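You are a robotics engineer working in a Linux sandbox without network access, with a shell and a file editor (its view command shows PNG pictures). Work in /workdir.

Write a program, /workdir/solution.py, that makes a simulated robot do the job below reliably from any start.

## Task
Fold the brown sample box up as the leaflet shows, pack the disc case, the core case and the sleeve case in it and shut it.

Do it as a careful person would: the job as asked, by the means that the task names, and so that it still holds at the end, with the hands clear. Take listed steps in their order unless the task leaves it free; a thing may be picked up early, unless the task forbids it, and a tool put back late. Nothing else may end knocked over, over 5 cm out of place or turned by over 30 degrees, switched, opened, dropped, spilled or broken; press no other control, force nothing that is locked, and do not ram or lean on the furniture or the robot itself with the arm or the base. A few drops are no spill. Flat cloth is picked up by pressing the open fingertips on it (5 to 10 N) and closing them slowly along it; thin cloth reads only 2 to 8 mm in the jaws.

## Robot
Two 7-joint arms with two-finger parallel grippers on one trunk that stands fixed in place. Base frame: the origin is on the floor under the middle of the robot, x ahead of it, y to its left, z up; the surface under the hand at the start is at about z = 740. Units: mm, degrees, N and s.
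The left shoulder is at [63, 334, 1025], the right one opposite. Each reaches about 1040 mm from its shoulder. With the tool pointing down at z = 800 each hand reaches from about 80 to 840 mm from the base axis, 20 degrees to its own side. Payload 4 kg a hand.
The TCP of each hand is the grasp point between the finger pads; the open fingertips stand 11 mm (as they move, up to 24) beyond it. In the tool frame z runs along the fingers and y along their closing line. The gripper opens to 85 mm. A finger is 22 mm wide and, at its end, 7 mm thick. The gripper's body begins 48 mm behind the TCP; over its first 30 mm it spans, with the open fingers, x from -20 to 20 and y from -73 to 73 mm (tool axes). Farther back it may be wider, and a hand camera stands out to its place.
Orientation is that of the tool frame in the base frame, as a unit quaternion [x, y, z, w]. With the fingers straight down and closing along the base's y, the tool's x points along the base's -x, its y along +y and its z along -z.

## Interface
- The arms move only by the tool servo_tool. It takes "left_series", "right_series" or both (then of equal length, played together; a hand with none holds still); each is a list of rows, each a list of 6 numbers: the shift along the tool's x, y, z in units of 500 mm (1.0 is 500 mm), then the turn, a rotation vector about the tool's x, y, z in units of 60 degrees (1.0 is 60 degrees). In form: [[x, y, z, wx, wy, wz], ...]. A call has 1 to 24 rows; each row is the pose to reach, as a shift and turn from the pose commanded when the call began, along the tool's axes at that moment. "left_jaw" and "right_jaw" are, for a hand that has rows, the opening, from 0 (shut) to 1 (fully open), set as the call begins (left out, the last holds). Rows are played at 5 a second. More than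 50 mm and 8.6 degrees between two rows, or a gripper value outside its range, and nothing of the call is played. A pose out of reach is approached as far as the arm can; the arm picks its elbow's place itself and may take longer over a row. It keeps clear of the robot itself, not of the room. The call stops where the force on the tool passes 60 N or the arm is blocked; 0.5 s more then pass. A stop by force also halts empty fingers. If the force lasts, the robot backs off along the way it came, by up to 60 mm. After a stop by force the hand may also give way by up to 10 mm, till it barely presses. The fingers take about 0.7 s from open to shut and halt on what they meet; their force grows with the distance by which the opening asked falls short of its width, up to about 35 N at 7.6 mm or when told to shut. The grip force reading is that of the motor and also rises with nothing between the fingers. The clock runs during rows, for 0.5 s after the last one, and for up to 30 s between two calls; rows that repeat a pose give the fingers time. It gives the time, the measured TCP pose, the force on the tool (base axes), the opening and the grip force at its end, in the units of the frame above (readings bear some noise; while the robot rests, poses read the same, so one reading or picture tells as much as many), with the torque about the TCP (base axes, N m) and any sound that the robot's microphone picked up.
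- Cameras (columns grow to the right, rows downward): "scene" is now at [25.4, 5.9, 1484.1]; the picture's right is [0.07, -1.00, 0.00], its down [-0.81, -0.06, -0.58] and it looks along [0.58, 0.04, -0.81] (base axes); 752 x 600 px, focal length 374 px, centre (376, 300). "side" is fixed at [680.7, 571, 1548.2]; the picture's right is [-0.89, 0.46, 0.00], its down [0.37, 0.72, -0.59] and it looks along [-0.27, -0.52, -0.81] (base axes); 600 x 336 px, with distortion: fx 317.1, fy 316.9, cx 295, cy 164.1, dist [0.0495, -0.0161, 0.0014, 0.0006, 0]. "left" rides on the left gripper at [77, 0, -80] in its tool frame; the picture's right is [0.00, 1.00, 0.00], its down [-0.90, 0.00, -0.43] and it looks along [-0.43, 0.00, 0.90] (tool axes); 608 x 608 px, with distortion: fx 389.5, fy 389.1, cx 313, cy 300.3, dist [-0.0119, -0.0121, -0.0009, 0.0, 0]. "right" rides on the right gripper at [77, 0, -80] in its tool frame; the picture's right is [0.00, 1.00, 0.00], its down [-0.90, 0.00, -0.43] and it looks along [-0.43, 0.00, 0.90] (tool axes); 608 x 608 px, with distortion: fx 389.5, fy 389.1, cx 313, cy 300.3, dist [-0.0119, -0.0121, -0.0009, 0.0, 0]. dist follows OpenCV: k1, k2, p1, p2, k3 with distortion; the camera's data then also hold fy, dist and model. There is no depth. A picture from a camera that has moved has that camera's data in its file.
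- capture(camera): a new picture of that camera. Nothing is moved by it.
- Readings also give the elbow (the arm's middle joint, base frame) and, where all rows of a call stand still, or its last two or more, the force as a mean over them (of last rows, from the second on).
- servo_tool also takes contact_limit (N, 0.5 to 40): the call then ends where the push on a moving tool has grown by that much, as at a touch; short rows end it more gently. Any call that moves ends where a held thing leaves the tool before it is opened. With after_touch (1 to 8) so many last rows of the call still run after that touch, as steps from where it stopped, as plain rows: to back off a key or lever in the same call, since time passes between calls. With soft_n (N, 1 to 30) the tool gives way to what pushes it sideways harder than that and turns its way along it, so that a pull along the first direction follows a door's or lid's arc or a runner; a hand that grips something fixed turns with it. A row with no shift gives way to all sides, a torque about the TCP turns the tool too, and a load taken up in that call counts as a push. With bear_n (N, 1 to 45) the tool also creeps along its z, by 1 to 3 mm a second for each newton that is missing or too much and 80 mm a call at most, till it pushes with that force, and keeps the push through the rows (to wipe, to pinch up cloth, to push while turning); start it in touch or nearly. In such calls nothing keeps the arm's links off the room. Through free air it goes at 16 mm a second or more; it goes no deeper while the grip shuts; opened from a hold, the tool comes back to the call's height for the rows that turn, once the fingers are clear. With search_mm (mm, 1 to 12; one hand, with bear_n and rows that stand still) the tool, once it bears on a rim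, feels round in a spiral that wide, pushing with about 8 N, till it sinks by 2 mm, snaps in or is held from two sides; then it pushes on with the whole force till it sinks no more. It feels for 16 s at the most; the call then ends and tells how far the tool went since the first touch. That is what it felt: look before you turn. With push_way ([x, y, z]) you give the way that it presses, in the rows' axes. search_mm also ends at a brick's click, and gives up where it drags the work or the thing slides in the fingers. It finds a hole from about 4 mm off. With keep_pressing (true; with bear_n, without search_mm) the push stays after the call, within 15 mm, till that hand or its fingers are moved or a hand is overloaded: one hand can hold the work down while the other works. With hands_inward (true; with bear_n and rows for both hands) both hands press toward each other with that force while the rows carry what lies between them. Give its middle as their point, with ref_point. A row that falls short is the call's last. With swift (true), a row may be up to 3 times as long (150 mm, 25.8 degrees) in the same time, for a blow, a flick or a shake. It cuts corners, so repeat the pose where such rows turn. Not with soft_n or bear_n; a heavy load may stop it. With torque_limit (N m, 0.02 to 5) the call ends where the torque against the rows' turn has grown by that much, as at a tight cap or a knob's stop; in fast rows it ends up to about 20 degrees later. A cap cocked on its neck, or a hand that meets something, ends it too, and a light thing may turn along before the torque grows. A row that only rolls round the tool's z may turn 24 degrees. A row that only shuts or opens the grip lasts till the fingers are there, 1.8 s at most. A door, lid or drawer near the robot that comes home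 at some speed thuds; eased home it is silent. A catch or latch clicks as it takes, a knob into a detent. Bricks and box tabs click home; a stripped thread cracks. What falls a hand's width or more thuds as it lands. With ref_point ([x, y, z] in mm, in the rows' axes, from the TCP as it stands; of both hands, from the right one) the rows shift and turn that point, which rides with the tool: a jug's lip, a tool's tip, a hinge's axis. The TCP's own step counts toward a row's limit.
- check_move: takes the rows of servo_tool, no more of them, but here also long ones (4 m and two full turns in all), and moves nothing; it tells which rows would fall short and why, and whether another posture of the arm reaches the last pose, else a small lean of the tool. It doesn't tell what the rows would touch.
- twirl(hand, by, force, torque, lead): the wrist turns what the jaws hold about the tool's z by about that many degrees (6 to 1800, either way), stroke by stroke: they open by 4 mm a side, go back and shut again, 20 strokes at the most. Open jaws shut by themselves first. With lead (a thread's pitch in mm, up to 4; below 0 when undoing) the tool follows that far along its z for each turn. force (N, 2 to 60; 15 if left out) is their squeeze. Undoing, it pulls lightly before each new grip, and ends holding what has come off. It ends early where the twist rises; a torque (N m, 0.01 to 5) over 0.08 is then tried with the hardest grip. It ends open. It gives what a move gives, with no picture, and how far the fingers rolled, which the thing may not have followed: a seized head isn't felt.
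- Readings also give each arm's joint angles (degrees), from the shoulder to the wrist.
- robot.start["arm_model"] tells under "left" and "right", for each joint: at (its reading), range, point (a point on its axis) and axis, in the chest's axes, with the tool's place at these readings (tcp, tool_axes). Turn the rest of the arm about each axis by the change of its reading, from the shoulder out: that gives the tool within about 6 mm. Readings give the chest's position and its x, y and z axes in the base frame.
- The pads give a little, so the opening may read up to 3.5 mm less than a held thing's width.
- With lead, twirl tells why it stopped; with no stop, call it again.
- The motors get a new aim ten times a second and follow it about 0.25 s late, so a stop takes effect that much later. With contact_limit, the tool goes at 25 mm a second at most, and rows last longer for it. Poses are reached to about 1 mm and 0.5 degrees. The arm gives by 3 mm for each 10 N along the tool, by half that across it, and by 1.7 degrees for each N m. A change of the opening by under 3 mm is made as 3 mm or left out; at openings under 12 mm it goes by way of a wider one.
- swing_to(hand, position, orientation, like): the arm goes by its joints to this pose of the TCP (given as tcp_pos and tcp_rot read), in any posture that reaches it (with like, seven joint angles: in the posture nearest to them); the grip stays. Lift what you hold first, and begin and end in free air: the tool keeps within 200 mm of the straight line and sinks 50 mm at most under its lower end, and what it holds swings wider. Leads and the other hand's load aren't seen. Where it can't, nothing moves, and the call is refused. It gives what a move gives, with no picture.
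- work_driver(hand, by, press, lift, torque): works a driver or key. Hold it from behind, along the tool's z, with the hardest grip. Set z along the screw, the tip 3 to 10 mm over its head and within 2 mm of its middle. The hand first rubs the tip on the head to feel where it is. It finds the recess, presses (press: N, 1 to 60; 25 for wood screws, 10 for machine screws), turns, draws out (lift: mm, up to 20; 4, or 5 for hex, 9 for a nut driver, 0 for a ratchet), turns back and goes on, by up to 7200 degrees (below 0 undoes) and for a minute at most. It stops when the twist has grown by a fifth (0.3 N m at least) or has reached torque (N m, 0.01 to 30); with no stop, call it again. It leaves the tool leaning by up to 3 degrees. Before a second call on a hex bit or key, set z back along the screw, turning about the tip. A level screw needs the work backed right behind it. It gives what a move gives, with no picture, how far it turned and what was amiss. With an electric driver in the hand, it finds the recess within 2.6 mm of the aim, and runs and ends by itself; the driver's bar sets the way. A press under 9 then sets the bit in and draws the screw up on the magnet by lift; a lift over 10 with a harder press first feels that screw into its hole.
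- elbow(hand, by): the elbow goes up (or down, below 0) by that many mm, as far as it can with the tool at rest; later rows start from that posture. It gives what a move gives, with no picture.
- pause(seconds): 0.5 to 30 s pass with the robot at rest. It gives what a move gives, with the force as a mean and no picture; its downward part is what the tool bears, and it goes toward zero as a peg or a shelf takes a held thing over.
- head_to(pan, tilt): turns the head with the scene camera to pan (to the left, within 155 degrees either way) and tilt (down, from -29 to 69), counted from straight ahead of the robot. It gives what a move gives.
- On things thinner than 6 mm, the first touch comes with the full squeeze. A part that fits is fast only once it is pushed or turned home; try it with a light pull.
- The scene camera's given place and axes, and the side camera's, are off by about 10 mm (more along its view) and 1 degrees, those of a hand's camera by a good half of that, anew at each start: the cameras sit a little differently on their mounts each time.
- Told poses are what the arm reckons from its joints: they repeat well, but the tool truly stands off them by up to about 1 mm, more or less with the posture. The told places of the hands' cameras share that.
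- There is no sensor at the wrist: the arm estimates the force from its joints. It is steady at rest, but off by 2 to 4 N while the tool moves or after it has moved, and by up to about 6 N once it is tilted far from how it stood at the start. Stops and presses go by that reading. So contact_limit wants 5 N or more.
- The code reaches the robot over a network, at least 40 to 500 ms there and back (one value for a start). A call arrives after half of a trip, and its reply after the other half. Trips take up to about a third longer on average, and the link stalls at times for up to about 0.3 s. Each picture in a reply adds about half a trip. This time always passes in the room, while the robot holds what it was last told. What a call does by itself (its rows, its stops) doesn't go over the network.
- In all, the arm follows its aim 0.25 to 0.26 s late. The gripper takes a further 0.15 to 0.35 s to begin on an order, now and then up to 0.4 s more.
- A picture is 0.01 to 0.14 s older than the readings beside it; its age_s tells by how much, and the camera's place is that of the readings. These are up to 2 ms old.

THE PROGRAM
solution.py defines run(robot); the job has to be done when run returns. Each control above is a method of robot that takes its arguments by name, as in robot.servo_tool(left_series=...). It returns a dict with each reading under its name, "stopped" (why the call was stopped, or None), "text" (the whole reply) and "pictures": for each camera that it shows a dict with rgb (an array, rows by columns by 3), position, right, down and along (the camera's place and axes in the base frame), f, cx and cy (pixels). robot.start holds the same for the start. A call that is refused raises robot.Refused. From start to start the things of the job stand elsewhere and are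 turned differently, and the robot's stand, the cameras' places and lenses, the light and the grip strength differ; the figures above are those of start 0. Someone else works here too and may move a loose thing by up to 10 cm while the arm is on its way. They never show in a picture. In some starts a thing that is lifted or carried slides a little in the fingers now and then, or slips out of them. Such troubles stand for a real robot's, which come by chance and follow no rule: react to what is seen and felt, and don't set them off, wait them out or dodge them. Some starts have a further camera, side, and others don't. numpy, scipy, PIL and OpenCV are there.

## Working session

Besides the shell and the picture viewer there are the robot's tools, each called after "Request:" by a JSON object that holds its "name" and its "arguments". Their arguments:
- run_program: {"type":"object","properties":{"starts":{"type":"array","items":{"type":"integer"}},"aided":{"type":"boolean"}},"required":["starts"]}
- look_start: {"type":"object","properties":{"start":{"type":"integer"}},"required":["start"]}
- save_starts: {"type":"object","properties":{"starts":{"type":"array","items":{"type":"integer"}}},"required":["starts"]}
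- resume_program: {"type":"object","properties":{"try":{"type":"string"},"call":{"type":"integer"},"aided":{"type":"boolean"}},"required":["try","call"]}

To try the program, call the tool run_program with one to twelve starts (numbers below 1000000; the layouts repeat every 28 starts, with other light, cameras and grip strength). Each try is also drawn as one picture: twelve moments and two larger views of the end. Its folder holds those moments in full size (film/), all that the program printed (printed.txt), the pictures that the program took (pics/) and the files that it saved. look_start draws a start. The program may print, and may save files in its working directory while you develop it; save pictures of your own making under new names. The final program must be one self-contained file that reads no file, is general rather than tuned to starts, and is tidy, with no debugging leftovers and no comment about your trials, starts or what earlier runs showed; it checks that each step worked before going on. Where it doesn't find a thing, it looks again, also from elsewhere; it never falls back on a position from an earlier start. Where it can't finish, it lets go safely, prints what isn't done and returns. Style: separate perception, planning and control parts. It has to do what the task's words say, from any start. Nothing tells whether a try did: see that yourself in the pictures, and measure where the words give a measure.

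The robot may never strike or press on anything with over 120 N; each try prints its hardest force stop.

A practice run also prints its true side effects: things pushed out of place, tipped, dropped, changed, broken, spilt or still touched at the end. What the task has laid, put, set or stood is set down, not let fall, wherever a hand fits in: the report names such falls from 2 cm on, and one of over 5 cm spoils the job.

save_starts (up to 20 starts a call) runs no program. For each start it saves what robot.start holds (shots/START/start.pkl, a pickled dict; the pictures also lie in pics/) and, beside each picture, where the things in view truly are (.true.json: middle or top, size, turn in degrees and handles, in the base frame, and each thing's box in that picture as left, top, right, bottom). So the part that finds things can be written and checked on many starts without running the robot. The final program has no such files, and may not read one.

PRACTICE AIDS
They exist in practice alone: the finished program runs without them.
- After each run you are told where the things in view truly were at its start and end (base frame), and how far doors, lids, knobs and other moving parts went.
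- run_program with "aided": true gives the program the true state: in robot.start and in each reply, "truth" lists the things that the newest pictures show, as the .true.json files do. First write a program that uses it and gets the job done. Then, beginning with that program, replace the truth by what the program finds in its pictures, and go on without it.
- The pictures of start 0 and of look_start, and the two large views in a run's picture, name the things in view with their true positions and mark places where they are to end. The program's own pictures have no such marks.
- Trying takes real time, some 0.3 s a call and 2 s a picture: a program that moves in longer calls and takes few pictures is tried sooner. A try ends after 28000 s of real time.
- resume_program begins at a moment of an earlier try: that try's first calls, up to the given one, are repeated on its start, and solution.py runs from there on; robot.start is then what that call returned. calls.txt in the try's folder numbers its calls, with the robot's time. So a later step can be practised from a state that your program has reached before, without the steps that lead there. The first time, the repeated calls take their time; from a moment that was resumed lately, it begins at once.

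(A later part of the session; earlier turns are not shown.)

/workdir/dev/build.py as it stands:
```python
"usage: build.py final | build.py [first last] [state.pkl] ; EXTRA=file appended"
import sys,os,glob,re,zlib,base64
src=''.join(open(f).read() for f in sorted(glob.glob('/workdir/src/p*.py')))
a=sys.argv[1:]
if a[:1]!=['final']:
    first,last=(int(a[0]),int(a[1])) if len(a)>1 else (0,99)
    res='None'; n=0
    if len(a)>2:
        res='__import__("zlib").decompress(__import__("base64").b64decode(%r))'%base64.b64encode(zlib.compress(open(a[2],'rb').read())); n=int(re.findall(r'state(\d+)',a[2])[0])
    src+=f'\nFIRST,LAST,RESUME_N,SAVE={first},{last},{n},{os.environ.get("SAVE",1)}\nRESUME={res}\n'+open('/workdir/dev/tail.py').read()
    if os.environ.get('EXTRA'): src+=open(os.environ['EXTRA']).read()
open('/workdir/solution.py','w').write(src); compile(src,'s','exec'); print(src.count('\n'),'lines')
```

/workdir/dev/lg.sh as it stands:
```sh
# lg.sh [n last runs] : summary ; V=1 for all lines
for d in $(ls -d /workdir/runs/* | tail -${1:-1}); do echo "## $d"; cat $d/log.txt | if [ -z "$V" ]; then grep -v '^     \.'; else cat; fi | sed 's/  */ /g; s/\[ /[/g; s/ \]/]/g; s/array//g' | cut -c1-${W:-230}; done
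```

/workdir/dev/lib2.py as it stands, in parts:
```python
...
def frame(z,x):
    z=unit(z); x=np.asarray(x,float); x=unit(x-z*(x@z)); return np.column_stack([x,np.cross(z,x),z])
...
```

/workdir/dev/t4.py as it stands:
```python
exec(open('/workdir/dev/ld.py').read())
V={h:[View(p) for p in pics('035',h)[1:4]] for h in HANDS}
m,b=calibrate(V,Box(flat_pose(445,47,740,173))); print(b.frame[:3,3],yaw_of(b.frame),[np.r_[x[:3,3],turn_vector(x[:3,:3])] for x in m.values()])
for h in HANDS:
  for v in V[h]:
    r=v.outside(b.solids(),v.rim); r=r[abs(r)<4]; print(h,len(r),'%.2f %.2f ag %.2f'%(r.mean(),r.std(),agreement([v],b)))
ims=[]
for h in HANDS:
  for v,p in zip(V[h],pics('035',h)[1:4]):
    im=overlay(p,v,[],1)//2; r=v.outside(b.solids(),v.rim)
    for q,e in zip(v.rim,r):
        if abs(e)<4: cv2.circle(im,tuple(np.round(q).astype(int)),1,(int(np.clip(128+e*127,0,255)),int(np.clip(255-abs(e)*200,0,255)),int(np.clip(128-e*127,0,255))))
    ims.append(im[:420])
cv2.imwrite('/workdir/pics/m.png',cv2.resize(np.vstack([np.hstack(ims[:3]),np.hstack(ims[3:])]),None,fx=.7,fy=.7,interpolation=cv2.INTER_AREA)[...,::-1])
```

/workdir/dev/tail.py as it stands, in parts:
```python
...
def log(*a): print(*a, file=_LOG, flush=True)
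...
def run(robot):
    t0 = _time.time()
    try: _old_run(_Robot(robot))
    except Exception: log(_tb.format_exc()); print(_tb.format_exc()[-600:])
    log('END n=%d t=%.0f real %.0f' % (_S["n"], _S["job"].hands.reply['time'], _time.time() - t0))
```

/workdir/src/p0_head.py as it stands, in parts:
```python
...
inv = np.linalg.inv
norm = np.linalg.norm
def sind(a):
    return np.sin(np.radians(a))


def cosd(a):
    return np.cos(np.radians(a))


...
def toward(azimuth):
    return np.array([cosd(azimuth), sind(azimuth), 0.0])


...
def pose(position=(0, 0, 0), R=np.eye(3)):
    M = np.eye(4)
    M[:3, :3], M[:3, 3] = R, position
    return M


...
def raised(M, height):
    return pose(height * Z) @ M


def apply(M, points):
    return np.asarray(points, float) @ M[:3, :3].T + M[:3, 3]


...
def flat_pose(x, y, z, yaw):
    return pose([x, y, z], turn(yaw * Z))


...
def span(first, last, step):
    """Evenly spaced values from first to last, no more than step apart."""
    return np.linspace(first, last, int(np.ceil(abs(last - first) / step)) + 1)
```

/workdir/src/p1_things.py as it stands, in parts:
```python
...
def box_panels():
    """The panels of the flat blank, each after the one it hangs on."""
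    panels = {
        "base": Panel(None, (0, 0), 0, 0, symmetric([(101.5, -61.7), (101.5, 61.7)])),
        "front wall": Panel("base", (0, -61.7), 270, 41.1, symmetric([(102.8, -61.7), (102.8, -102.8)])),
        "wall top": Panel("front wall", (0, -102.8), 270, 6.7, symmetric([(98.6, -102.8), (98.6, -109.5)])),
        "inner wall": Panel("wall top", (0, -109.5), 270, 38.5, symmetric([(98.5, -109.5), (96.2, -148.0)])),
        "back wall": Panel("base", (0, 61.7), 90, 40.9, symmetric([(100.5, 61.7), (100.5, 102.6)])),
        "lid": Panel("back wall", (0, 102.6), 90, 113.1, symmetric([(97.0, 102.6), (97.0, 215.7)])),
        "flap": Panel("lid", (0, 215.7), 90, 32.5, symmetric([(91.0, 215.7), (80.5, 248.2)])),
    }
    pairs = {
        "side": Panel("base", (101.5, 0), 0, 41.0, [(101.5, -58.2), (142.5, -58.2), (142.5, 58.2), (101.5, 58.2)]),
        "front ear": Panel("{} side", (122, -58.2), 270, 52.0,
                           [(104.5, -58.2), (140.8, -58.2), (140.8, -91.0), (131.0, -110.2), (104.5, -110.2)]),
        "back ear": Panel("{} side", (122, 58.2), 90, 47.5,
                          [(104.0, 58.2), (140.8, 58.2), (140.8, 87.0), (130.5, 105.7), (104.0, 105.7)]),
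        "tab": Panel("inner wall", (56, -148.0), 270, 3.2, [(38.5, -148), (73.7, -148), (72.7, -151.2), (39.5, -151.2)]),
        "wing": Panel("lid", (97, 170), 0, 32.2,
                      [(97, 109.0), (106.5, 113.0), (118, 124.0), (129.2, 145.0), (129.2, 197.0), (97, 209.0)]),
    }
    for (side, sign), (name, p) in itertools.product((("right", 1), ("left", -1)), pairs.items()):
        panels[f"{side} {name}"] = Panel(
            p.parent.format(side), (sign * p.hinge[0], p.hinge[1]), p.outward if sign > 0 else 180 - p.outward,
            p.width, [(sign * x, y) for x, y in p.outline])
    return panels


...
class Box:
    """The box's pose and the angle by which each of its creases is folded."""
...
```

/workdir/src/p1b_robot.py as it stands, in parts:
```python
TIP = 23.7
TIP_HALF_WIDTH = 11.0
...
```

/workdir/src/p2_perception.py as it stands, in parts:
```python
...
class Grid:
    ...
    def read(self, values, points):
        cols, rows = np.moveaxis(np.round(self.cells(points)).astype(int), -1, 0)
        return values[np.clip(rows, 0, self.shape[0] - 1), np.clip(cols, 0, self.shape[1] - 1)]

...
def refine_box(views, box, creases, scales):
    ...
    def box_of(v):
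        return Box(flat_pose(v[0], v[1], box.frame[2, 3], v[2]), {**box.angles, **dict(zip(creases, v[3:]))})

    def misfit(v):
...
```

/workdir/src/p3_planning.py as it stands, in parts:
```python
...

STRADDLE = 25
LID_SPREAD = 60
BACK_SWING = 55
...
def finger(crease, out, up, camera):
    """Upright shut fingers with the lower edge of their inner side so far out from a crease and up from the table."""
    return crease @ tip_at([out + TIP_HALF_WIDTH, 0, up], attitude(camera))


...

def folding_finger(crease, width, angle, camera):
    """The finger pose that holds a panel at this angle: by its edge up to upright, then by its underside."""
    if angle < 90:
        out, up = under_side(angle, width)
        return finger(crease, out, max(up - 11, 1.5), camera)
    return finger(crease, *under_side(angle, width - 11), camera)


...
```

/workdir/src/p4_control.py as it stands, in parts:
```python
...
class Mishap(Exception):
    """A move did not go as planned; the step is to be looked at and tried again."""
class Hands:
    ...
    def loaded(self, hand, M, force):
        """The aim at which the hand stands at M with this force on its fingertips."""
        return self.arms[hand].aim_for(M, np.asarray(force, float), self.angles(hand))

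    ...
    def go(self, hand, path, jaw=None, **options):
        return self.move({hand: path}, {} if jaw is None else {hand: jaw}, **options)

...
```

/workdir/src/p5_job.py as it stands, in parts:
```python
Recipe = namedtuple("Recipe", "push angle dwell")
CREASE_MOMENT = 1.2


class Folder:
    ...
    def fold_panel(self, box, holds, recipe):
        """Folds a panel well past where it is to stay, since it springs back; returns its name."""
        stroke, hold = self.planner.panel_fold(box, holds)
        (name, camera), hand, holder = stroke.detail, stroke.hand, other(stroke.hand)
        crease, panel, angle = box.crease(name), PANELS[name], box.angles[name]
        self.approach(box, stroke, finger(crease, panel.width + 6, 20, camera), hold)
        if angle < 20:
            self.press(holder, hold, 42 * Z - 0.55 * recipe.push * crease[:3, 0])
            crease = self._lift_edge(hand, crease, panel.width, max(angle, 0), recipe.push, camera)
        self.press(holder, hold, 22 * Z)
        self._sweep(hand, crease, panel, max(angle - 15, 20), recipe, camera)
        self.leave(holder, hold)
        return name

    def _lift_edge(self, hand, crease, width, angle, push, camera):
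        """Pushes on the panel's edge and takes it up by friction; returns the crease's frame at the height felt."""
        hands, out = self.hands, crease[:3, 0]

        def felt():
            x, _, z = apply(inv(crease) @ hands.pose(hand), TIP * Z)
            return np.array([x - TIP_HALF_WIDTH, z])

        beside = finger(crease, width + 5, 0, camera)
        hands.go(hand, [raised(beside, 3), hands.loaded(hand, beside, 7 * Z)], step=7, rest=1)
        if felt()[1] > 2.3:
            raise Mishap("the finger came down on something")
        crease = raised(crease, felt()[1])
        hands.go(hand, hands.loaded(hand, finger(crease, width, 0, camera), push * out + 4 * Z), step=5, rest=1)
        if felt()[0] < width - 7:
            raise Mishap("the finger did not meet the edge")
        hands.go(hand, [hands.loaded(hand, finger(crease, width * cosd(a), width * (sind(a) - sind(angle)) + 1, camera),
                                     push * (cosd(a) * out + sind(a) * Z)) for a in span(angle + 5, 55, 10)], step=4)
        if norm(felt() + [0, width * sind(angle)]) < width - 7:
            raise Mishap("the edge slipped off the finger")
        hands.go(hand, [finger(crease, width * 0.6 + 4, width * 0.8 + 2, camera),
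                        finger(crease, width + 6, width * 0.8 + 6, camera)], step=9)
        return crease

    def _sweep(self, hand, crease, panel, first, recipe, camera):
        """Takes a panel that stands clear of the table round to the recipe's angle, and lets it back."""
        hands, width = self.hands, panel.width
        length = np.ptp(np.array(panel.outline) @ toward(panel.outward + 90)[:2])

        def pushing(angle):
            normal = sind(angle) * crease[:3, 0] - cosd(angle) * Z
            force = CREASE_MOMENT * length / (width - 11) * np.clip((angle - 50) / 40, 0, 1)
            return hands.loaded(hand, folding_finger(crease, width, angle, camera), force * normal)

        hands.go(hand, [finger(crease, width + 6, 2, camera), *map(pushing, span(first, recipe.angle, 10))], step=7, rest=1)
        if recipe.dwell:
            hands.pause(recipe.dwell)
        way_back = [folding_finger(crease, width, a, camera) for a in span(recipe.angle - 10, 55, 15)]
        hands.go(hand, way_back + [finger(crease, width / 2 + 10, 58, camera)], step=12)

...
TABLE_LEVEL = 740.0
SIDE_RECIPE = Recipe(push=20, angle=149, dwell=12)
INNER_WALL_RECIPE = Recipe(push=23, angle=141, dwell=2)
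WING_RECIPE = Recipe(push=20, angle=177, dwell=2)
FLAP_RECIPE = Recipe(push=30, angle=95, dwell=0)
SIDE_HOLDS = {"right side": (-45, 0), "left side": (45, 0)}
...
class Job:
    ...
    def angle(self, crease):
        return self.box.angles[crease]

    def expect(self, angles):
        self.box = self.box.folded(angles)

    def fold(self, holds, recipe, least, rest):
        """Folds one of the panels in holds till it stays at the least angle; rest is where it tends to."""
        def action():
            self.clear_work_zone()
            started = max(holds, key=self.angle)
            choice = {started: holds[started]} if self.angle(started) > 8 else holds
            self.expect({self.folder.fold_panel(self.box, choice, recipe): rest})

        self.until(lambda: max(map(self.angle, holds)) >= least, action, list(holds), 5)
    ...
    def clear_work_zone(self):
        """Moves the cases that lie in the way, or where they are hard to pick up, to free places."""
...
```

View /workdir/pics/m.png

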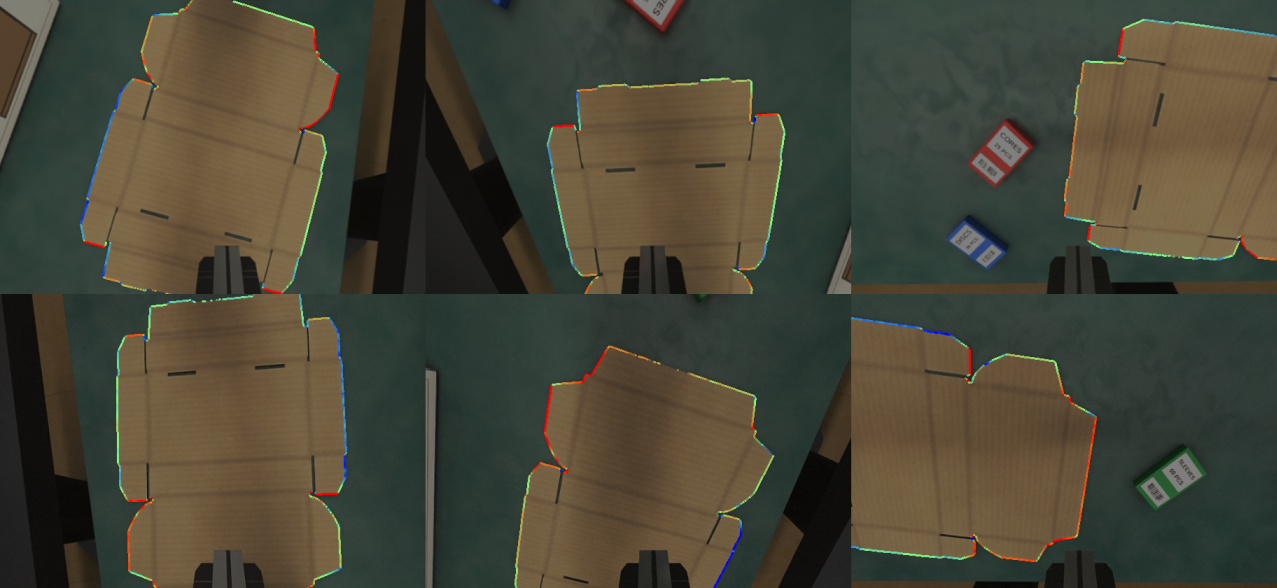

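```bash
cd /workdir; python3 - <<'EOF'
p='src/p5_job.py'; s=open(p).read()
a=s.index("    def _lift_edge("); b=s.index("    def _sweep(")
s=s[:a]+'''    def _lift_edge(self, hand, crease, panel, angle, push, camera):
        """Pushes on the panel's edge and takes it up by friction; returns the crease's frame at the height felt."""
        hands, out, width = self.hands, crease[:3, 0], panel.width

        def felt():
            x, _, z = apply(inv(crease) @ hands.pose(hand), TIP * Z)
            return np.array([x - TIP_HALF_WIDTH, z])

        def lifting(a):
            force = push * (cosd(a) * out + sind(a) * Z) + crease_force(crease, panel, a, width)
            return hands.loaded(hand, finger(crease, edge * cosd(a), edge * (sind(a) - sind(angle)), camera), force)

        beside = finger(crease, width + 5, 0, camera)
        hands.go(hand, [raised(beside, 3), hands.loaded(hand, beside, 7 * Z)], step=7, rest=1)
        if felt()[1] > 2.3:
            raise Mishap("the finger came down on something")
        crease = raised(crease, felt()[1])
        hands.go(hand, hands.loaded(hand, finger(crease, width, 0, camera), push * out + 4 * Z), step=5, rest=1)
        edge = felt()[0] / cosd(angle)
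        if edge < width - 7:
            raise Mishap("the finger did not meet the edge")
        hands.go(hand, [lifting(a) for a in span(angle + 5, 50, 10)], step=4)
        if norm(felt() + [0, edge * sind(angle)]) < edge - 7:
            raise Mishap("the edge slipped off the finger")
        hands.go(hand, [finger(crease, width * 0.65 + 4, width * 0.75 + 2, camera),
                        finger(crease, width + 6, width * 0.75 + 6, camera)], step=9)
        return crease

'''+s[b:]
s=s.replace("crease = self._lift_edge(hand, crease, panel.width, max(angle, 0)","crease = self._lift_edge(hand, crease, panel, max(angle, 0)")
s=s.replace('''        length = np.ptp(np.array(panel.outline) @ toward(panel.outward + 90)[:2])

        def pushing(angle):
            normal = sind(angle) * crease[:3, 0] - cosd(angle) * Z
            force = CREASE_MOMENT * length / (width - 11) * np.clip((angle - 50) / 40, 0, 1)
            return hands.loaded(hand, folding_finger(crease, width, angle, camera), force * normal)
''','''
        def pushing(angle):
            force = crease_force(crease, panel, angle, width - 11) * np.clip((angle - 50) / 40, 0, 1)
            return hands.loaded(hand, folding_finger(crease, width, angle, camera), force)
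''')
s=s.replace("CREASE_MOMENT = 1.2\n","")
s=s.replace("push=20, angle=149","push=26, angle=149").replace("push=23, angle=141","push=27, angle=141").replace("push=20, angle=177","push=25, angle=177").replace("push=30, angle=95","push=34, angle=95")
s=s.replace('''        def action():
            self.clear_work_zone()
            started = max(holds, key=self.angle)
            choice = {started: holds[started]} if self.angle(started) > 8 else holds
            self.expect({self.folder.fold_panel(self.box, choice, recipe): rest})
''','''        pushes = itertools.count(recipe.push, 2.5)

        def action():
            self.clear_work_zone()
            started = max(holds, key=self.angle)
            choice = {started: holds[started]} if self.angle(started) > 15 else holds
            self.expect({self.folder.fold_panel(self.box, choice, recipe._replace(push=next(pushes))): rest})
''')
open(p,'w').write(s)
p='src/p3_planning.py'; s=open(p).read()
s=s.replace("STRADDLE = 25\n","CREASE_MOMENT = 1.2\nSTRADDLE = 25\n")
s=s.replace('''def folding_finger(''','''def crease_force(crease, panel, angle, radius):
    """The force with which a panel at this angle resists a finger so far from its crease."""
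    length = np.ptp(np.array(panel.outline) @ toward(panel.outward + 90)[:2])
    return CREASE_MOMENT * length / radius * (sind(angle) * crease[:3, 0] - cosd(angle) * Z)


def folding_finger(''')
open(p,'w').write(s)
p='src/p1_things.py'; s=open(p).read()
s=s.replace("41.0, [(101.5, -58.2), (142.5, -58.2), (142.5, 58.2)","40.6, [(101.5, -58.2), (142.1, -58.2), (142.1, 58.2)")
s=s.replace("(140.8, -58.2), (140.8, -91.0), (131.0, -110.2), (104.5, -110.2)","(140.4, -58.2), (140.4, -91.5), (130.6, -111.0), (104.5, -111.0)")
s=s.replace("(140.8, 58.2), (140.8, 87.0), (130.5, 105.7), (104.0, 105.7)","(140.4, 58.2), (140.4, 87.5), (130.4, 106.6), (104.0, 106.6)")
s=s.replace("(97, 109.0), (106.5, 113.0), (118, 124.0), (129.2, 145.0), (129.2, 197.0)","(97, 108.0), (107, 112.3), (118.8, 123.5), (129.7, 145.0), (129.7, 197.0)").replace("0, 32.2,","0, 32.7,")
s=s.replace("(91.0, 215.7), (80.5, 248.2)","(92.3, 215.7), (80.7, 248.5)").replace("90, 32.5,","90, 32.8,")
open(p,'w').write(s)
p='src/p2_perception.py'; s=open(p).read()
s=s.replace("""        return Box(flat_pose(v[0], v[1], box.frame[2, 3], v[2]), {**box.angles, **dict(zip(creases, v[3:]))})
""","""        return Box(flat_pose(v[0], v[1], box.frame[2, 3], v[2]), {**box.angles, **dict(zip(creases, v[3:]))})
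""")
open(p,'w').write(s)
EOF
python3 dev/t4.py; python3 dev/build.py 0 3
```

```text
[444.4  46.7 739.8] 172.69264341297088 [array([-2. ,  1.8, -7. ,  0.3, -0.5,  0.5]), array([-3.4, -1.7, 10.4,  0.3, -0.5,  0.1])]
left 1440 0.00 0.47 ag 0.98
left 1166 0.04 0.39 ag 0.98
left 986 0.17 0.46 ag 1.00
right 1509 0.03 0.35 ag 0.99
right 1411 0.07 0.65 ag 0.99
right 1126 0.08 0.58 ag 1.00
1733 lines
```

Request:
{"name": "run_program", "arguments": {"starts": [21], "aided": true}}

```text
start 21: the program ran to its end; ended at 105 s after 43 calls; force stops 0; side effects: none; picture: runs/038_start21/film.png
truly, at the start (base frame, mm): brown sample box middle [445.0, 47.0, 741.0], turned 173.0 degrees; disc case middle [332.0, 331.0, 750.0], turned -46.0 degrees; brown sample box inside top [445.0, 45.0, 743.0], turned 173.0 degrees; core case middle [461.0, 282.0, 750.0], turned -136.0 degrees; sleeve case middle [422.0, -301.0, 750.0], turned -139.0 degrees; brown sample box left lid wing middle [535.0, -128.0, 741.0], turned to 0.0 degrees (shut 90.0, open 0.0); brown sample box left back ear middle [556.0, -50.0, 741.0], turned to 0.0 degrees (shut 90.0, open 0.0); brown sample box lid middle [425.0, -111.0, 741.0], turned to -0.0 degrees (shut 90.0, open 0.0); brown sample box lid flap middle [415.0, -183.0, 741.0], turned to 0.0 degrees (shut 90.0, open 0.0); brown sample box back wall middle [435.0, -35.0, 741.0], turned to -0.0 degrees (shut 90.0, open 0.0); brown sample box inner wall middle [462.0, 175.0, 741.0], turned to 0.0 degrees (shut 90.0, open 0.0); brown sample box left side middle [566.0, 31.0, 741.0], turned to 0.0 degrees (shut 90.0, open 0.0); brown sample box wall top middle [459.0, 152.0, 741.0], turned to -0.0 degrees (shut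 90.0, open 0.0); brown sample box front wall middle [456.0, 128.0, 741.0], turned to -0.0 degrees (shut 90.0, open 0.0); brown sample box left front ear middle [577.0, 114.0, 741.0], turned to -0.0 degrees (shut 90.0, open 0.0); brown sample box right lid wing middle [313.0, -99.0, 741.0], turned to 0.0 degrees (shut 90.0, open 0.0)
truly, at the end (base frame, mm): brown sample box middle [445.0, 47.0, 741.0], turned 173.0 degrees; disc case middle [332.0, 331.0, 750.0], turned -46.0 degrees; brown sample box inside top [445.0, 45.0, 743.0], turned 173.0 degrees; core case middle [462.0, 301.0, 750.0], turned -136.0 degrees; sleeve case middle [422.0, -301.0, 750.0], turned -139.0 degrees; brown sample box inner wall middle [462.0, 175.0, 742.0], turned to -0.0 degrees (shut 90.0, open 0.0); brown sample box lid flap middle [415.0, -183.0, 742.0], turned to -0.0 degrees (shut 90.0, open 0.0); brown sample box wall top middle [459.0, 152.0, 742.0], turned to -0.0 degrees (shut 90.0, open 0.0); brown sample box right front ear middle [350.0, 143.0, 762.0], turned to -9.4 degrees (shut 90.0, open 0.0); brown sample box front wall middle [456.0, 128.0, 742.0], turned to 0.0 degrees (shut 90.0, open 0.0); brown sample box lid middle [425.0, -111.0, 742.0], turned to -0.0 degrees (shut 90.0, open 0.0); brown sample box left lid wing middle [535.0, -128.0, 742.0], turned to -0.0 degrees (shut 90.0, open 0.0); brown sample box right side middle [343.0, 60.0, 762.0], turned to 85.7 degrees (shut 90.0, open 0.0); brown sample box left front ear middle [577.0, 114.0, 742.0], turned to 0.0 degrees (shut 90.0, open 0.0); brown sample box back wall middle [435.0, -35.0, 742.0], turned to 0.0 degrees (shut 90.0, open 0.0); brown sample box right lid wing middle [313.0, -99.0, 742.0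], turned to -0.0 degrees (shut 90.0, open 0.0)
truly, parts that move: brown sample box left lid wing turns from 90 (shut) to 0 (open) degrees: 0 at the start, 0 to 0 on the way, -0 at the end; brown sample box left back ear turns from 90 (shut) to 0 (open) degrees: 0 at the start, 0 to 0.1 on the way, 0.1 at the end; brown sample box lid turns from 90 (shut) to 0 (open) degrees: -0 at the start, -0 to -0 on the way, -0 at the end; brown sample box lid flap turns from 90 (shut) to 0 (open) degrees: 0 at the start, 0 to 0 on the way, -0 at the end; brown sample box back wall turns from 90 (shut) to 0 (open) degrees: -0 at the start, -0 to 0.2 on the way, 0 at the end; brown sample box inner wall turns from 90 (shut) to 0 (open) degrees: 0 at the start, 0 to 0 on the way, -0 at the end; brown sample box left side turns from 90 (shut) to 0 (open) degrees: 0 at the start, 0 to 0.1 on the way, 0.1 at the end; brown sample box wall top turns from 90 (shut) to 0 (open) degrees: -0 at the start, -0 to -0 on the way, -0 at the end
goal)
    ~~~~~~~~~~~~~~~~~^^^^^^^^^^^^^^^^^^^^^
  File "solution.py", line 1700, in w
    try: r = old(self, *a, **k)
             ~~~^^^^^^^^^^^^^^^
  File "solution.py", line 1176, in slide
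    stroke, hands = self.planner.slide(box, goal), self.hands
                    ~~~~~~~~~~~~~~~~~~^^^^^^^^^^^
  File "solution.py", line 1700, in w
    try: r = old(self, *a, **k)
             ~~~^^^^^^^^^^^^^^^
  File "solution.py", line 909, in slide
    for along in (35, -35) * (angle > 55):
                 ~~~~~~~~~~^~~~~~~~~~~~~~
TypeError: can't multiply sequence by non-int of type 'numpy.bool'
```

```bash
cd /workdir; bash dev/lg.sh
```

```text
## /workdir/runs/038_start21
goal [425. 55. 739.8] 180.0 {'left': ([-1.5, 1.9, -7.1, 0.3, -0.6, 0.5]), 'right': ([-3.2, -1.8, 10.4, 0.3, -0.5, 0.1]), 'scene': ([-0.2, 6.9, -4.5, -0. , 0.2, 0.3])}
SURVEY n=13 t=26 box [444.4 46.7 739.8] 172.7 err [-0.6 -0.3] -0.3 ag0.99 d[331 331] c[459 282] s[420 -301]
 > 13 find_grip core
 > 15 carry core left w44 cost 0.00 [460. 304.]
 held [-0. 1.2 -1.3] [-2.6 -0. 0.]
 ! 22 ['set_down', 'carry', 'park'] stopped in row 1 (left hand): the force on the tool changed by as much as was asked; the commanded pose now lies on the row's line, as far along as th
LOOK n=27 t=53 box [444.3 46.7 739.8] 172.6 err [-0.7 -0.3] -0.4 ag1.00 d[332 331] c[460 301] s[420 -301]
 > 27 fold_panel
 plan right ('right side', 0) cost 0.14 hold cam -135 lean 28 way -135 cost 0.00+0.03
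LOOK n=43 t=104 box [444.2 46.6 739.8] 172.7 err [-0.8 -0.4] -0.3 ag0.98 RS=86/86 RF=0/-9 d[331 331] c[460 302] s[421 -301]
 > 43 slide
Traceback (most recent call last):
 File "solution.py", line 1731, in run
 try: _old_run(_Robot(robot))
 ~~~~~~~~^^^^^^^^^^^^^^^
 File "solution.py", line 1629, in run
 step()
 ~~~~^^
 File "solution.py", line 1471, in raise_sides
 self.until(in_place, slide, list(SIDE_HOLDS))
 ~~~~~~~~~~^^^^^^^^^^^^^^^^^^^^^^^^^^^^^^^^^^^
 File "solution.py", line 1340, in until
 action()
 ~~~~~~^^
 File "solution.py", line 1467, in slide
 self.folder.slide(self.box, self.goal)
 ~~~~~~~~~~~~~~~~~^^^^^^^^^^^^^^^^^^^^^
 File "solution.py", line 1700, in w
 try: r = old(self, *a, **k)
 ~~~^^^^^^^^^^^^^^^
 File "solution.py", line 1176, in slide
 stroke, hands = self.planner.slide(box, goal), self.hands
 ~~~~~~~~~~~~~~~~~~^^^^^^^^^^^
 File "solution.py", line 1700, in w
 try: r = old(self, *a, **k)
 ~~~^^^^^^^^^^^^^^^
 File "solution.py", line 909, in slide
 for along in (35, -35) * (angle > 55):
 ~~~~~~~~~~^~~~~~~~~~~~~~
TypeError: can't multiply sequence by non-int of type 'numpy.bool'

END n=43 t=104 real 52
```

```bash
cd /workdir; sed -i 's/for along in (35, -35) \* (angle > 55):/for along in (35, -35) if angle > 55 else ():/' src/p3_planning.py; sed -i 's/print(_tb.format_exc()\[-600:\])/print("crash")/; s/log(_tb.format_exc())/log(_tb.format_exc()[-700:])/' dev/tail.py; python3 dev/build.py 1 99 runs/038_start21/state43.pkl
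```

```text
1733 lines
```

Request:
{"name": "resume_program", "arguments": {"try": "038_start21", "call": 43, "aided": true}}

```text
start 21: the program ran to its end; ended at 367 s after 102 calls; force stops 0; side effects: none; picture: runs/039_start21/film.png
truly, at the start (base frame, mm): brown sample box middle [445.0, 47.0, 741.0], turned 173.0 degrees; disc case middle [332.0, 331.0, 750.0], turned -46.0 degrees; brown sample box inside top [445.0, 45.0, 743.0], turned 173.0 degrees; core case middle [461.0, 282.0, 750.0], turned -136.0 degrees; sleeve case middle [422.0, -301.0, 750.0], turned -139.0 degrees; brown sample box left lid wing middle [535.0, -128.0, 741.0], turned to 0.0 degrees (shut 90.0, open 0.0); brown sample box left back ear middle [556.0, -50.0, 741.0], turned to 0.0 degrees (shut 90.0, open 0.0); brown sample box lid middle [425.0, -111.0, 741.0], turned to -0.0 degrees (shut 90.0, open 0.0); brown sample box lid flap middle [415.0, -183.0, 741.0], turned to 0.0 degrees (shut 90.0, open 0.0); brown sample box back wall middle [435.0, -35.0, 741.0], turned to -0.0 degrees (shut 90.0, open 0.0); brown sample box inner wall middle [462.0, 175.0, 741.0], turned to 0.0 degrees (shut 90.0, open 0.0); brown sample box left side middle [566.0, 31.0, 741.0], turned to 0.0 degrees (shut 90.0, open 0.0); brown sample box wall top middle [459.0, 152.0, 741.0], turned to -0.0 degrees (shut 90.0, open 0.0); brown sample box front wall middle [456.0, 128.0, 741.0], turned to -0.0 degrees (shut 90.0, open 0.0); brown sample box left front ear middle [577.0, 114.0, 741.0], turned to -0.0 degrees (shut 90.0, open 0.0); brown sample box right lid wing middle [313.0, -99.0, 741.0], turned to 0.0 degrees (shut 90.0, open 0.0)
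truly, at the end (base frame, mm): brown sample box middle [300.0, 215.0, 742.0], turned 172.0 degrees; disc case middle [333.0, 331.0, 750.0], turned -46.0 degrees; brown sample box inside top [300.0, 213.0, 743.0], turned 172.0 degrees; core case middle [462.0, 301.0, 750.0], turned -136.0 degrees; sleeve case middle [422.0, -301.0, 750.0], turned -139.0 degrees; brown sample box wall top middle [312.0, 301.0, 778.0], turned to 32.8 degrees (shut 90.0, open 0.0); brown sample box inner wall middle [310.0, 282.0, 789.0], turned to 74.5 degrees (shut 90.0, open 0.0); brown sample box front wall middle [310.0, 288.0, 759.0], turned to 52.7 degrees (shut 90.0, open 0.0); brown sample box right front ear middle [232.0, 286.0, 764.0], turned to 84.0 degrees (shut 90.0, open 0.0); brown sample box left front ear middle [385.0, 265.0, 764.0], turned to 83.8 degrees (shut 90.0, open 0.0)
truly, parts that move: brown sample box left lid wing turns from 90 (shut) to 0 (open) degrees: 0 at the start, 0 to 0 on the way, 0 at the end; brown sample box left back ear turns from 90 (shut) to 0 (open) degrees: 0 at the start, -22.1 to 158.8 on the way, 82.6 at the end; brown sample box lid turns from 90 (shut) to 0 (open) degrees: -0 at the start, -0.1 to 0.1 on the way, 0.1 at the end; brown sample box lid flap turns from 90 (shut) to 0 (open) degrees: 0 at the start, 0 to 1.4 on the way, 1.4 at the end; brown sample box back wall turns from 90 (shut) to 0 (open) degrees: -0 at the start, -0.9 to 1 on the way, -0 at the end; brown sample box inner wall turns from 90 (shut) to 0 (open) degrees: 0 at the start, 0 to 136.2 on the way, 74.5 at the end; brown sample box left side turns from 90 (shut) to 0 (open) degrees: 0 at the start, 0 to 143.8 on the way, 85.7 at the end; brown sample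 box wall top turns from 90 (shut) to 0 (open) degrees: -0 at the start, -1 to 58.8 on the way, 32.8 at the end
Stopped, because the box was lost from sight. Not done: closing the front wall; creasing the wings and the flap; raising the back wall; packing the disc case; packing the core case; packing the sleeve case; shutting the lid.
```

```bash
cd /workdir; bash dev/lg.sh
```

```text
## /workdir/runs/039_start21
 > 43 slide
 plan left cost 0.02 7
LOOK n=52 t=123 box [424.1 54.6 739.8] 179.8 err [-0.9 -0.4] -0.2 ag0.97 RS=86/86 RF=0/-9 d[331 331] c[460 301] s[421 -301]
 > 52 fold_panel
 plan left ('left side', 0) cost 0.26 hold cam 0 lean 28 way 0 cost 0.05+0.00
 MISHAP 58 fold_panel the edge slipped off the finger
LOOK n=64 t=153 box [411.8 53.3 739.8] -179.4 err [-1.2 0.3] 0.6 ag0.97 RS=86 LS=47/46 RF=0/-9 d[331 331] c[460 302] s[421 -301]
 > 64 fold_panel
 plan left ('left side', 0) cost 0.06 hold cam 0 lean 28 way 0 cost 0.05+0.00
LOOK n=75 t=194 box [411.7 53.1 739.8] -179.5 err [-1.3 0.1] 0.5 ag0.95 RS=86 LS=86/86 RF=0/-9 LF=0/-9 LB=0/-9 d[331 331] c[460 302] s[421 -301]
 > 75 fold_ears
 plan left 180 cost 0.00 hold cam 180 lean 28 way 90 cost 0.00+0.50
LOOK n=87 t=223 box [411.7 53.4 739.8] -179.5 err [-1.3 0.4] 0.5 ag0.98 RS=83 LS=82/81 RF=79/83 LF=82/82 LB=0/-9 d[331 331] c[460 302] s[421 -301]
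 > 87 fold_ears
 plan right 180 cost 0.00 hold cam 180 lean 28 way -90 cost 0.00+0.50
LOOK n=99 t=252 box [411.6 53.1 739.8] -179.5 err [-1.4 0.1] 0.5 ag1.00 RS=83 LS=83/82 RF=79/83 LF=82/82 RB=87 LB=82 d[331 331] c[460 302] s[420 -301]
 > 99 fold_panel
 plan left ('inner wall', 0) cost 0.11 hold cam 90 lean 28 way 90 cost 0.13+0.06
LOOK n=113 t=289 box [411.9 52.9 739.8] -179.5 err [-1.1 -0.1] 0.5 ag1.00 RS=83 LS=83/82 RF=79/83 LF=82/82 RB=87 LB=82 IN=79/76 d[331 331] c[460 302] s[420 -301]
 > 113 close_front
 plan left None cost 0.00 hold cam 90 lean 28 way 90 cost 0.09+2.37
 ! 127 ['travel', '_seat_tabs', 'close_front'] right hand out of reach, approached as far as the arm can: row 19 (row 19: the arm would meet the other arm; short by 9.0 mm and 10.0 degrees)
 ! gap 2 127 ['travel', '_seat_tabs', 'close_front']
 MISHAP 127 close_front the right hand fell short
 ! gap 3 128 ['let_go', 'until', 'close_front']
 ! gap 4 129 ['let_go', 'until', 'close_front']
 ! gap 5 130 ['travel', 'look', 'until']
 ! 142 ['grip', 'let_go', 'run'] heard: thud
END n=145 t=366 real 177
```

```bash
cd /workdir; cat > dev/v.sh <<'EOF'
# v.sh from to [run glob]: verbose lines of these calls
d=$(ls -d /workdir/runs/${3:-}* | tail -1)
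awk -v a=$1 -v b=$2 '$1=="." && $2>=a && $2<=b' $d/log.txt | sed 's/  */ /g; s/\[ /[/g; s/ \]/]/g; s/^ \. //; s/\.0 / /g; s/ o 0 / /'
EOF
bash dev/v.sh 54 58; bash dev/v.sh 115 131
```

```text
54 132.5 travel/approach l tip [-161.1 -1.6 19.1] e [-2. -1.4 -0.9] F [1 -1 -1] q [37 54 18 73 -18 56 -16]
54 132.5 travel/approach r tip [55. 0.8 24.3] e [0.7 0.9 -0.2] F [-1 -1 2] q [53 44 -23 113 76 43 46]
55 135.2 press/fold_panel r tip [44.4 -0.2 7.3] e [6.9 -9.1 21.9] F [17 -1 44] q [52 46 -22 112 78 41 45]
56 137.1 _lift_edge/fold_panel l tip [-156.7 0.6 -0.] e [-0.4 1.1 4.7] F [0 -1 6] q [36 55 17 74 -18 53 -15]
57 139.2 _lift_edge/fold_panel l tip [-154.6 0.8 -0.] e [-21.8 -1.8 9.9] F [-29 -1 2] q [37 55 17 76 -18 52 -15]
58 141.9 _lift_edge/fold_panel l tip [-116.9 0.1 11.1] e [2.2 -0.2 -3.3] F [0 -1 -4] q [38 52 17 79 -18 54 -16]
115 296.9 press/close_front r tip [-0.5 44.8 7.3] e [-2.4 -3.2 13.3] F [0 0 26] q [12 45 -22 116 -49 13 -68]
116 298.4 _raise_front/close_front l tip [0.1 -109.9 19.4] e [0.1 -0.4 -0.1] F [1 -1 0] o 35.9 q [35 35 14 117 -16 29 -10]
117 301.2 grip/_raise_front l tip [-0.1 -110.1 19.9] e [-0. -0.6 0.4] F [-1 -1 0] o 2.9 q [35 35 14 117 -16 29 -10]
118 305.8 _raise_front/close_front l tip [0.1 -66.7 65.8] e [0.1 -2.5 0.2] F [-1 -6 -2] o 2.9 q [61 42 28 98 -2 56 -36]
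119 307.3 _raise_front/close_front l tip [0.1 -87.9 56.1] e [0.1 0.7 0.4] F [0 -1 -3] o 2.9 q [54 37 25 107 -6 46 -28]
120 310.6 grip/_raise_front l tip [0.2 -88.9 55.5] e [0.2 -0.2 -0.3] F [0 1 -2] o 38 q [54 37 25 107 -6 46 -28]
121 311.7 _raise_front/close_front l tip [0. -80.5 90.2] e [0.1 0.6 0.4] F [0 0 -2] o 38 q [56 34 27 104 -5 52 -29]
122 316.4 close_front/action l tip [-35. -71. 42.2] e [-0. -1.2 -0.4] F [-1 -5 -2] o 25.6 q [-30 56 -29 117 -56 36 64]
123 321.5 close_front/action l tip [-35.1 -50. 28.4] e [0.1 0.5 12.7] F [5 -6 27] o 27.2 q [43 39 19 106 -20 38 -12]
124 323.8 close_front/action l tip [-36.3 -53.2 19.] e [-1. 4.8 10.] F [3 3 19] o 20.7 q [42 40 18 107 -20 36 -12]
125 325.9 close_front/action l tip [-36.1 -56.1 13.8] e [-1. 0.2 4.8] F [0 -3 10] o 14.8 q [42 41 18 107 -20 36 -12]
126 327.6 leave/close_front r tip [0.4 54.1 24.6] e [0.4 -0.4 0.2] F [-2 1 0] q [12 42 -20 116 -48 16 -69]
127 332.3 travel/_seat_tabs r tip [63.5 -12.7 143.8] e [-29.6 31.3 -2.] F [0 1 1] q [50 24 -9 107 13 36 -53]
128 334.6 let_go/until l tip [-36.2 -55.9 41.1] e [0. 0. -0.4] F [1 0 -3] o 14.1 q [39 37 13 106 -12 39 -19]
129 336.4 let_go/until r tip [66. -9.6 173.6] e [-0.2 0.3 0.3] F [-1 0 0] q [49 21 -10 105 12 41 -52]
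130 339.1 travel/look l tip [-16.9 -141.6 230.8] e [-0.2 0.4 -0.5] F [0 0 -3] o 9.1 q [34 14 18 100 -4 66 -16]
130 339.1 travel/look r tip [-13.9 239. 232.2] e [-0.5 1. 0.9] F [1 1 0] q [19 15 -3 99 0 66 -22]
```

View /workdir/runs/039_start21/film.png

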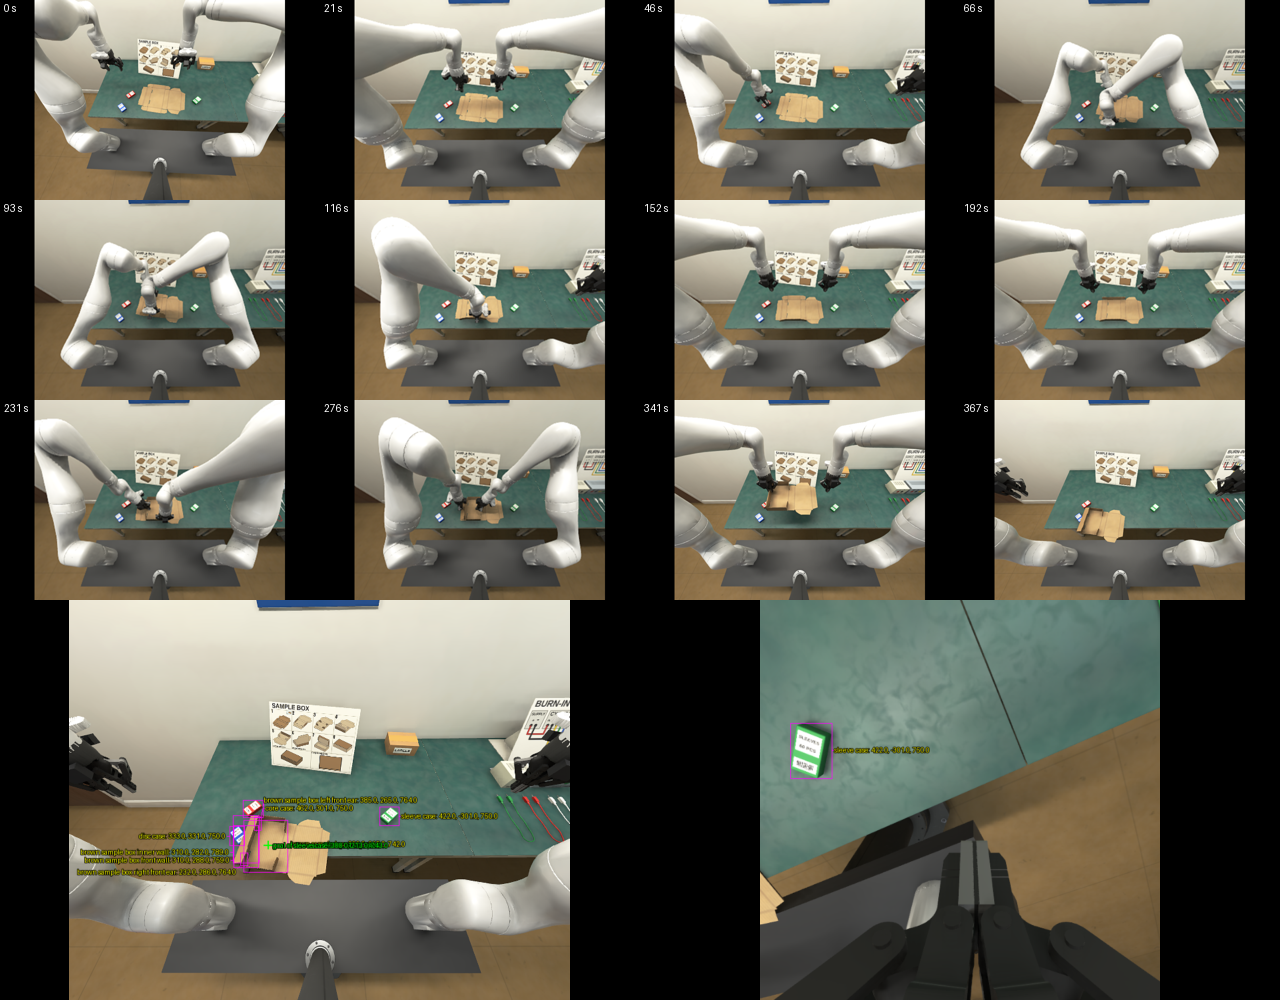

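```bash
cd /workdir; cat dev/f3.py | head -40; sed 's/  */ /g' runs/026_start21/log.txt | cut -c1-200 | head -40; sed 's/  */ /g' runs/024_start21/log.txt | cut -c1-200 | head -12
```

```text
def run(robot):
    b=Bot(robot); B=frame_now(b); h='right'; L=41
    M=hold(b,'left',B,-50,-20,180)
    lift(b,h,B,[101.5,0],X,41,20,'x+')
    F=lambda u,w: finger(B,[101.5,0],X,u,w,0,'x+')
    def P(a):
        u,w=arcpt(a,L)
        if a<90: return F(u,max(w-11,1.5))
        return F(*arcpt(a,L-11))
    b.go(h,F(L+6,2),step=8); lo=20
    for top,dwell in ((140,0),(140,0),(140,15),(160,0),(175,0),(190,0),(190,10)):
        Q=lambda a: P(a) if a<=150 else sh([0,0,-(a-150)*.5])@P(150)
        b.go(h,[Q(a) for a in list(range(lo,top,10))+[top]],step=8,hold=1)
        if dwell: b.do('pause',seconds=dwell)
        b.rep(h,'top %d %d'%(top,dwell),B)
        if top>140 or dwell: b.truth()
        b.go(h,[Q(a) for a in range(top-10,49,-15)],step=10); b.truth(); lo=60
    b.go(h,F(L+6,70))
 press r 261.6 tip [ 71.5 -56.1 47.4] err [-0.4 -2.7 18.4] R1.1 F [ 5.5 7. 34.5] [ 91 52 45 91 -22 43 -143]
 l 261.6 tip [-35.4 -58.9 8.8] err [-0.1 -1.5 -0.4] F [-2.1 -3.6 -0.1] 14.4 
 T RS=87 LS=87 RF=90 LF=90 RB=82 LB=81 FW=90 TOP=53 IN=120 [[451.0, 52.0, 745.0], 173.0, 3]
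!! 264.3 heard: click, click
!! 264.3 stopped in row 4 (left hand): the held thing left the tool; the commanded pose is now the measured one
 11 l 265.4 tip [-35.2 -57.4 9.3] err [-0.3 -0.1 0.3] F [ 1.5 -1. -1.1] 10.8 
 r 265.4 tip [ 71.3 -53.1 45.7] err [-0.4 -0.1 0.1] F [0.7 2.5 5.2] 
 T RS=89 LS=89 RF=90 LF=90 RB=82 LB=81 FW=89 TOP=82 IN=96 [[450.0, 50.0, 742.0], 171.0, 0]
 shut l 268.2 tip [-35.4 -58.8 9.1] err [-0.4 -0.6 0.1] F [ 0.6 -2.4 -1.1] 9.7 
 r 268.2 tip [ 71.2 -53.2 45.8] err [-0.5 -0.3 0.1] F [0.5 2.4 5.1] 
 T RS=89 LS=89 RF=90 LF=90 RB=82 LB=81 FW=90 TOP=82 IN=98 [[451.0, 51.0, 742.0], 172.0, 0]
 T RS=89 LS=89 RF=90 LF=90 RB=82 LB=81 FW=90 TOP=82 IN=98 [[452.0, 49.0, 742.0], 173.0, 0]
 T RS=89 LS=89 RF=90 LF=90 RB=82 LB=81 FW=89 TOP=80 IN=99 [[452.0, 49.0, 741.0], 173.0, 0]
 T RS=89 RF=90 LF=90 FW=89 TOP=80 IN=99 [[452.0, 49.0, 741.0], 173.0, 0]
== lock2 282.1
 T RS=80 LS=78 RF=83 LF=81 RB=82 LB=81 FW=38 IN=59 [[450.0, 50.0, 741.0], 173.0, 0]
 down3 l 248.2 tip [-35.2 -49. 29. ] err [-0.1 1.6 21.4] F [11.4 -4.9 38.2] 27.9 
 T RS=83 LS=83 RF=91 LF=91 RB=82 LB=81 FW=91 TOP=21 IN=114 [[450.0, 50.0, 741.0], 173.0, 0]
 13 l 250.8 tip [-37.4 -52.5 20. ] err [-2.1 4.1 9. ] F [ 0.7 2.1 15.1] 19.9 
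 T RS=86 LS=86 RF=90 LF=90 RB=82 LB=81 FW=90 TOP=38 IN=122 [[450.0, 50.0, 741.0], 173.0, 0]
!! hand gap 1 t 252.7
STOPPED stopped in row 20 (left hand): the held thing left the tool; the commanded pose is now the measured one
!! hand gap 6 t 263.4
 press r 265.1 tip [ 60.9 -57.9 48.9] err [ 0.8 -0.4 8.9] F [ 3.3 5.2 15.2] [ 47 47 -22 87 36 50 87]
 T RS=87 LS=87 RF=90 LF=90 RB=82 LB=81 FW=90 TOP=51 IN=121 [[451.0, 50.0, 743.0], 173.0, 2]
!! hand gap 2 t 265.1
 press r 267.2 tip [ 60.5 -59.2 48.4] err [ 0.5 -1.6 15.4] F [ 5.1 7.4 26.8] [ 46 47 -22 87 36 49 87]
```

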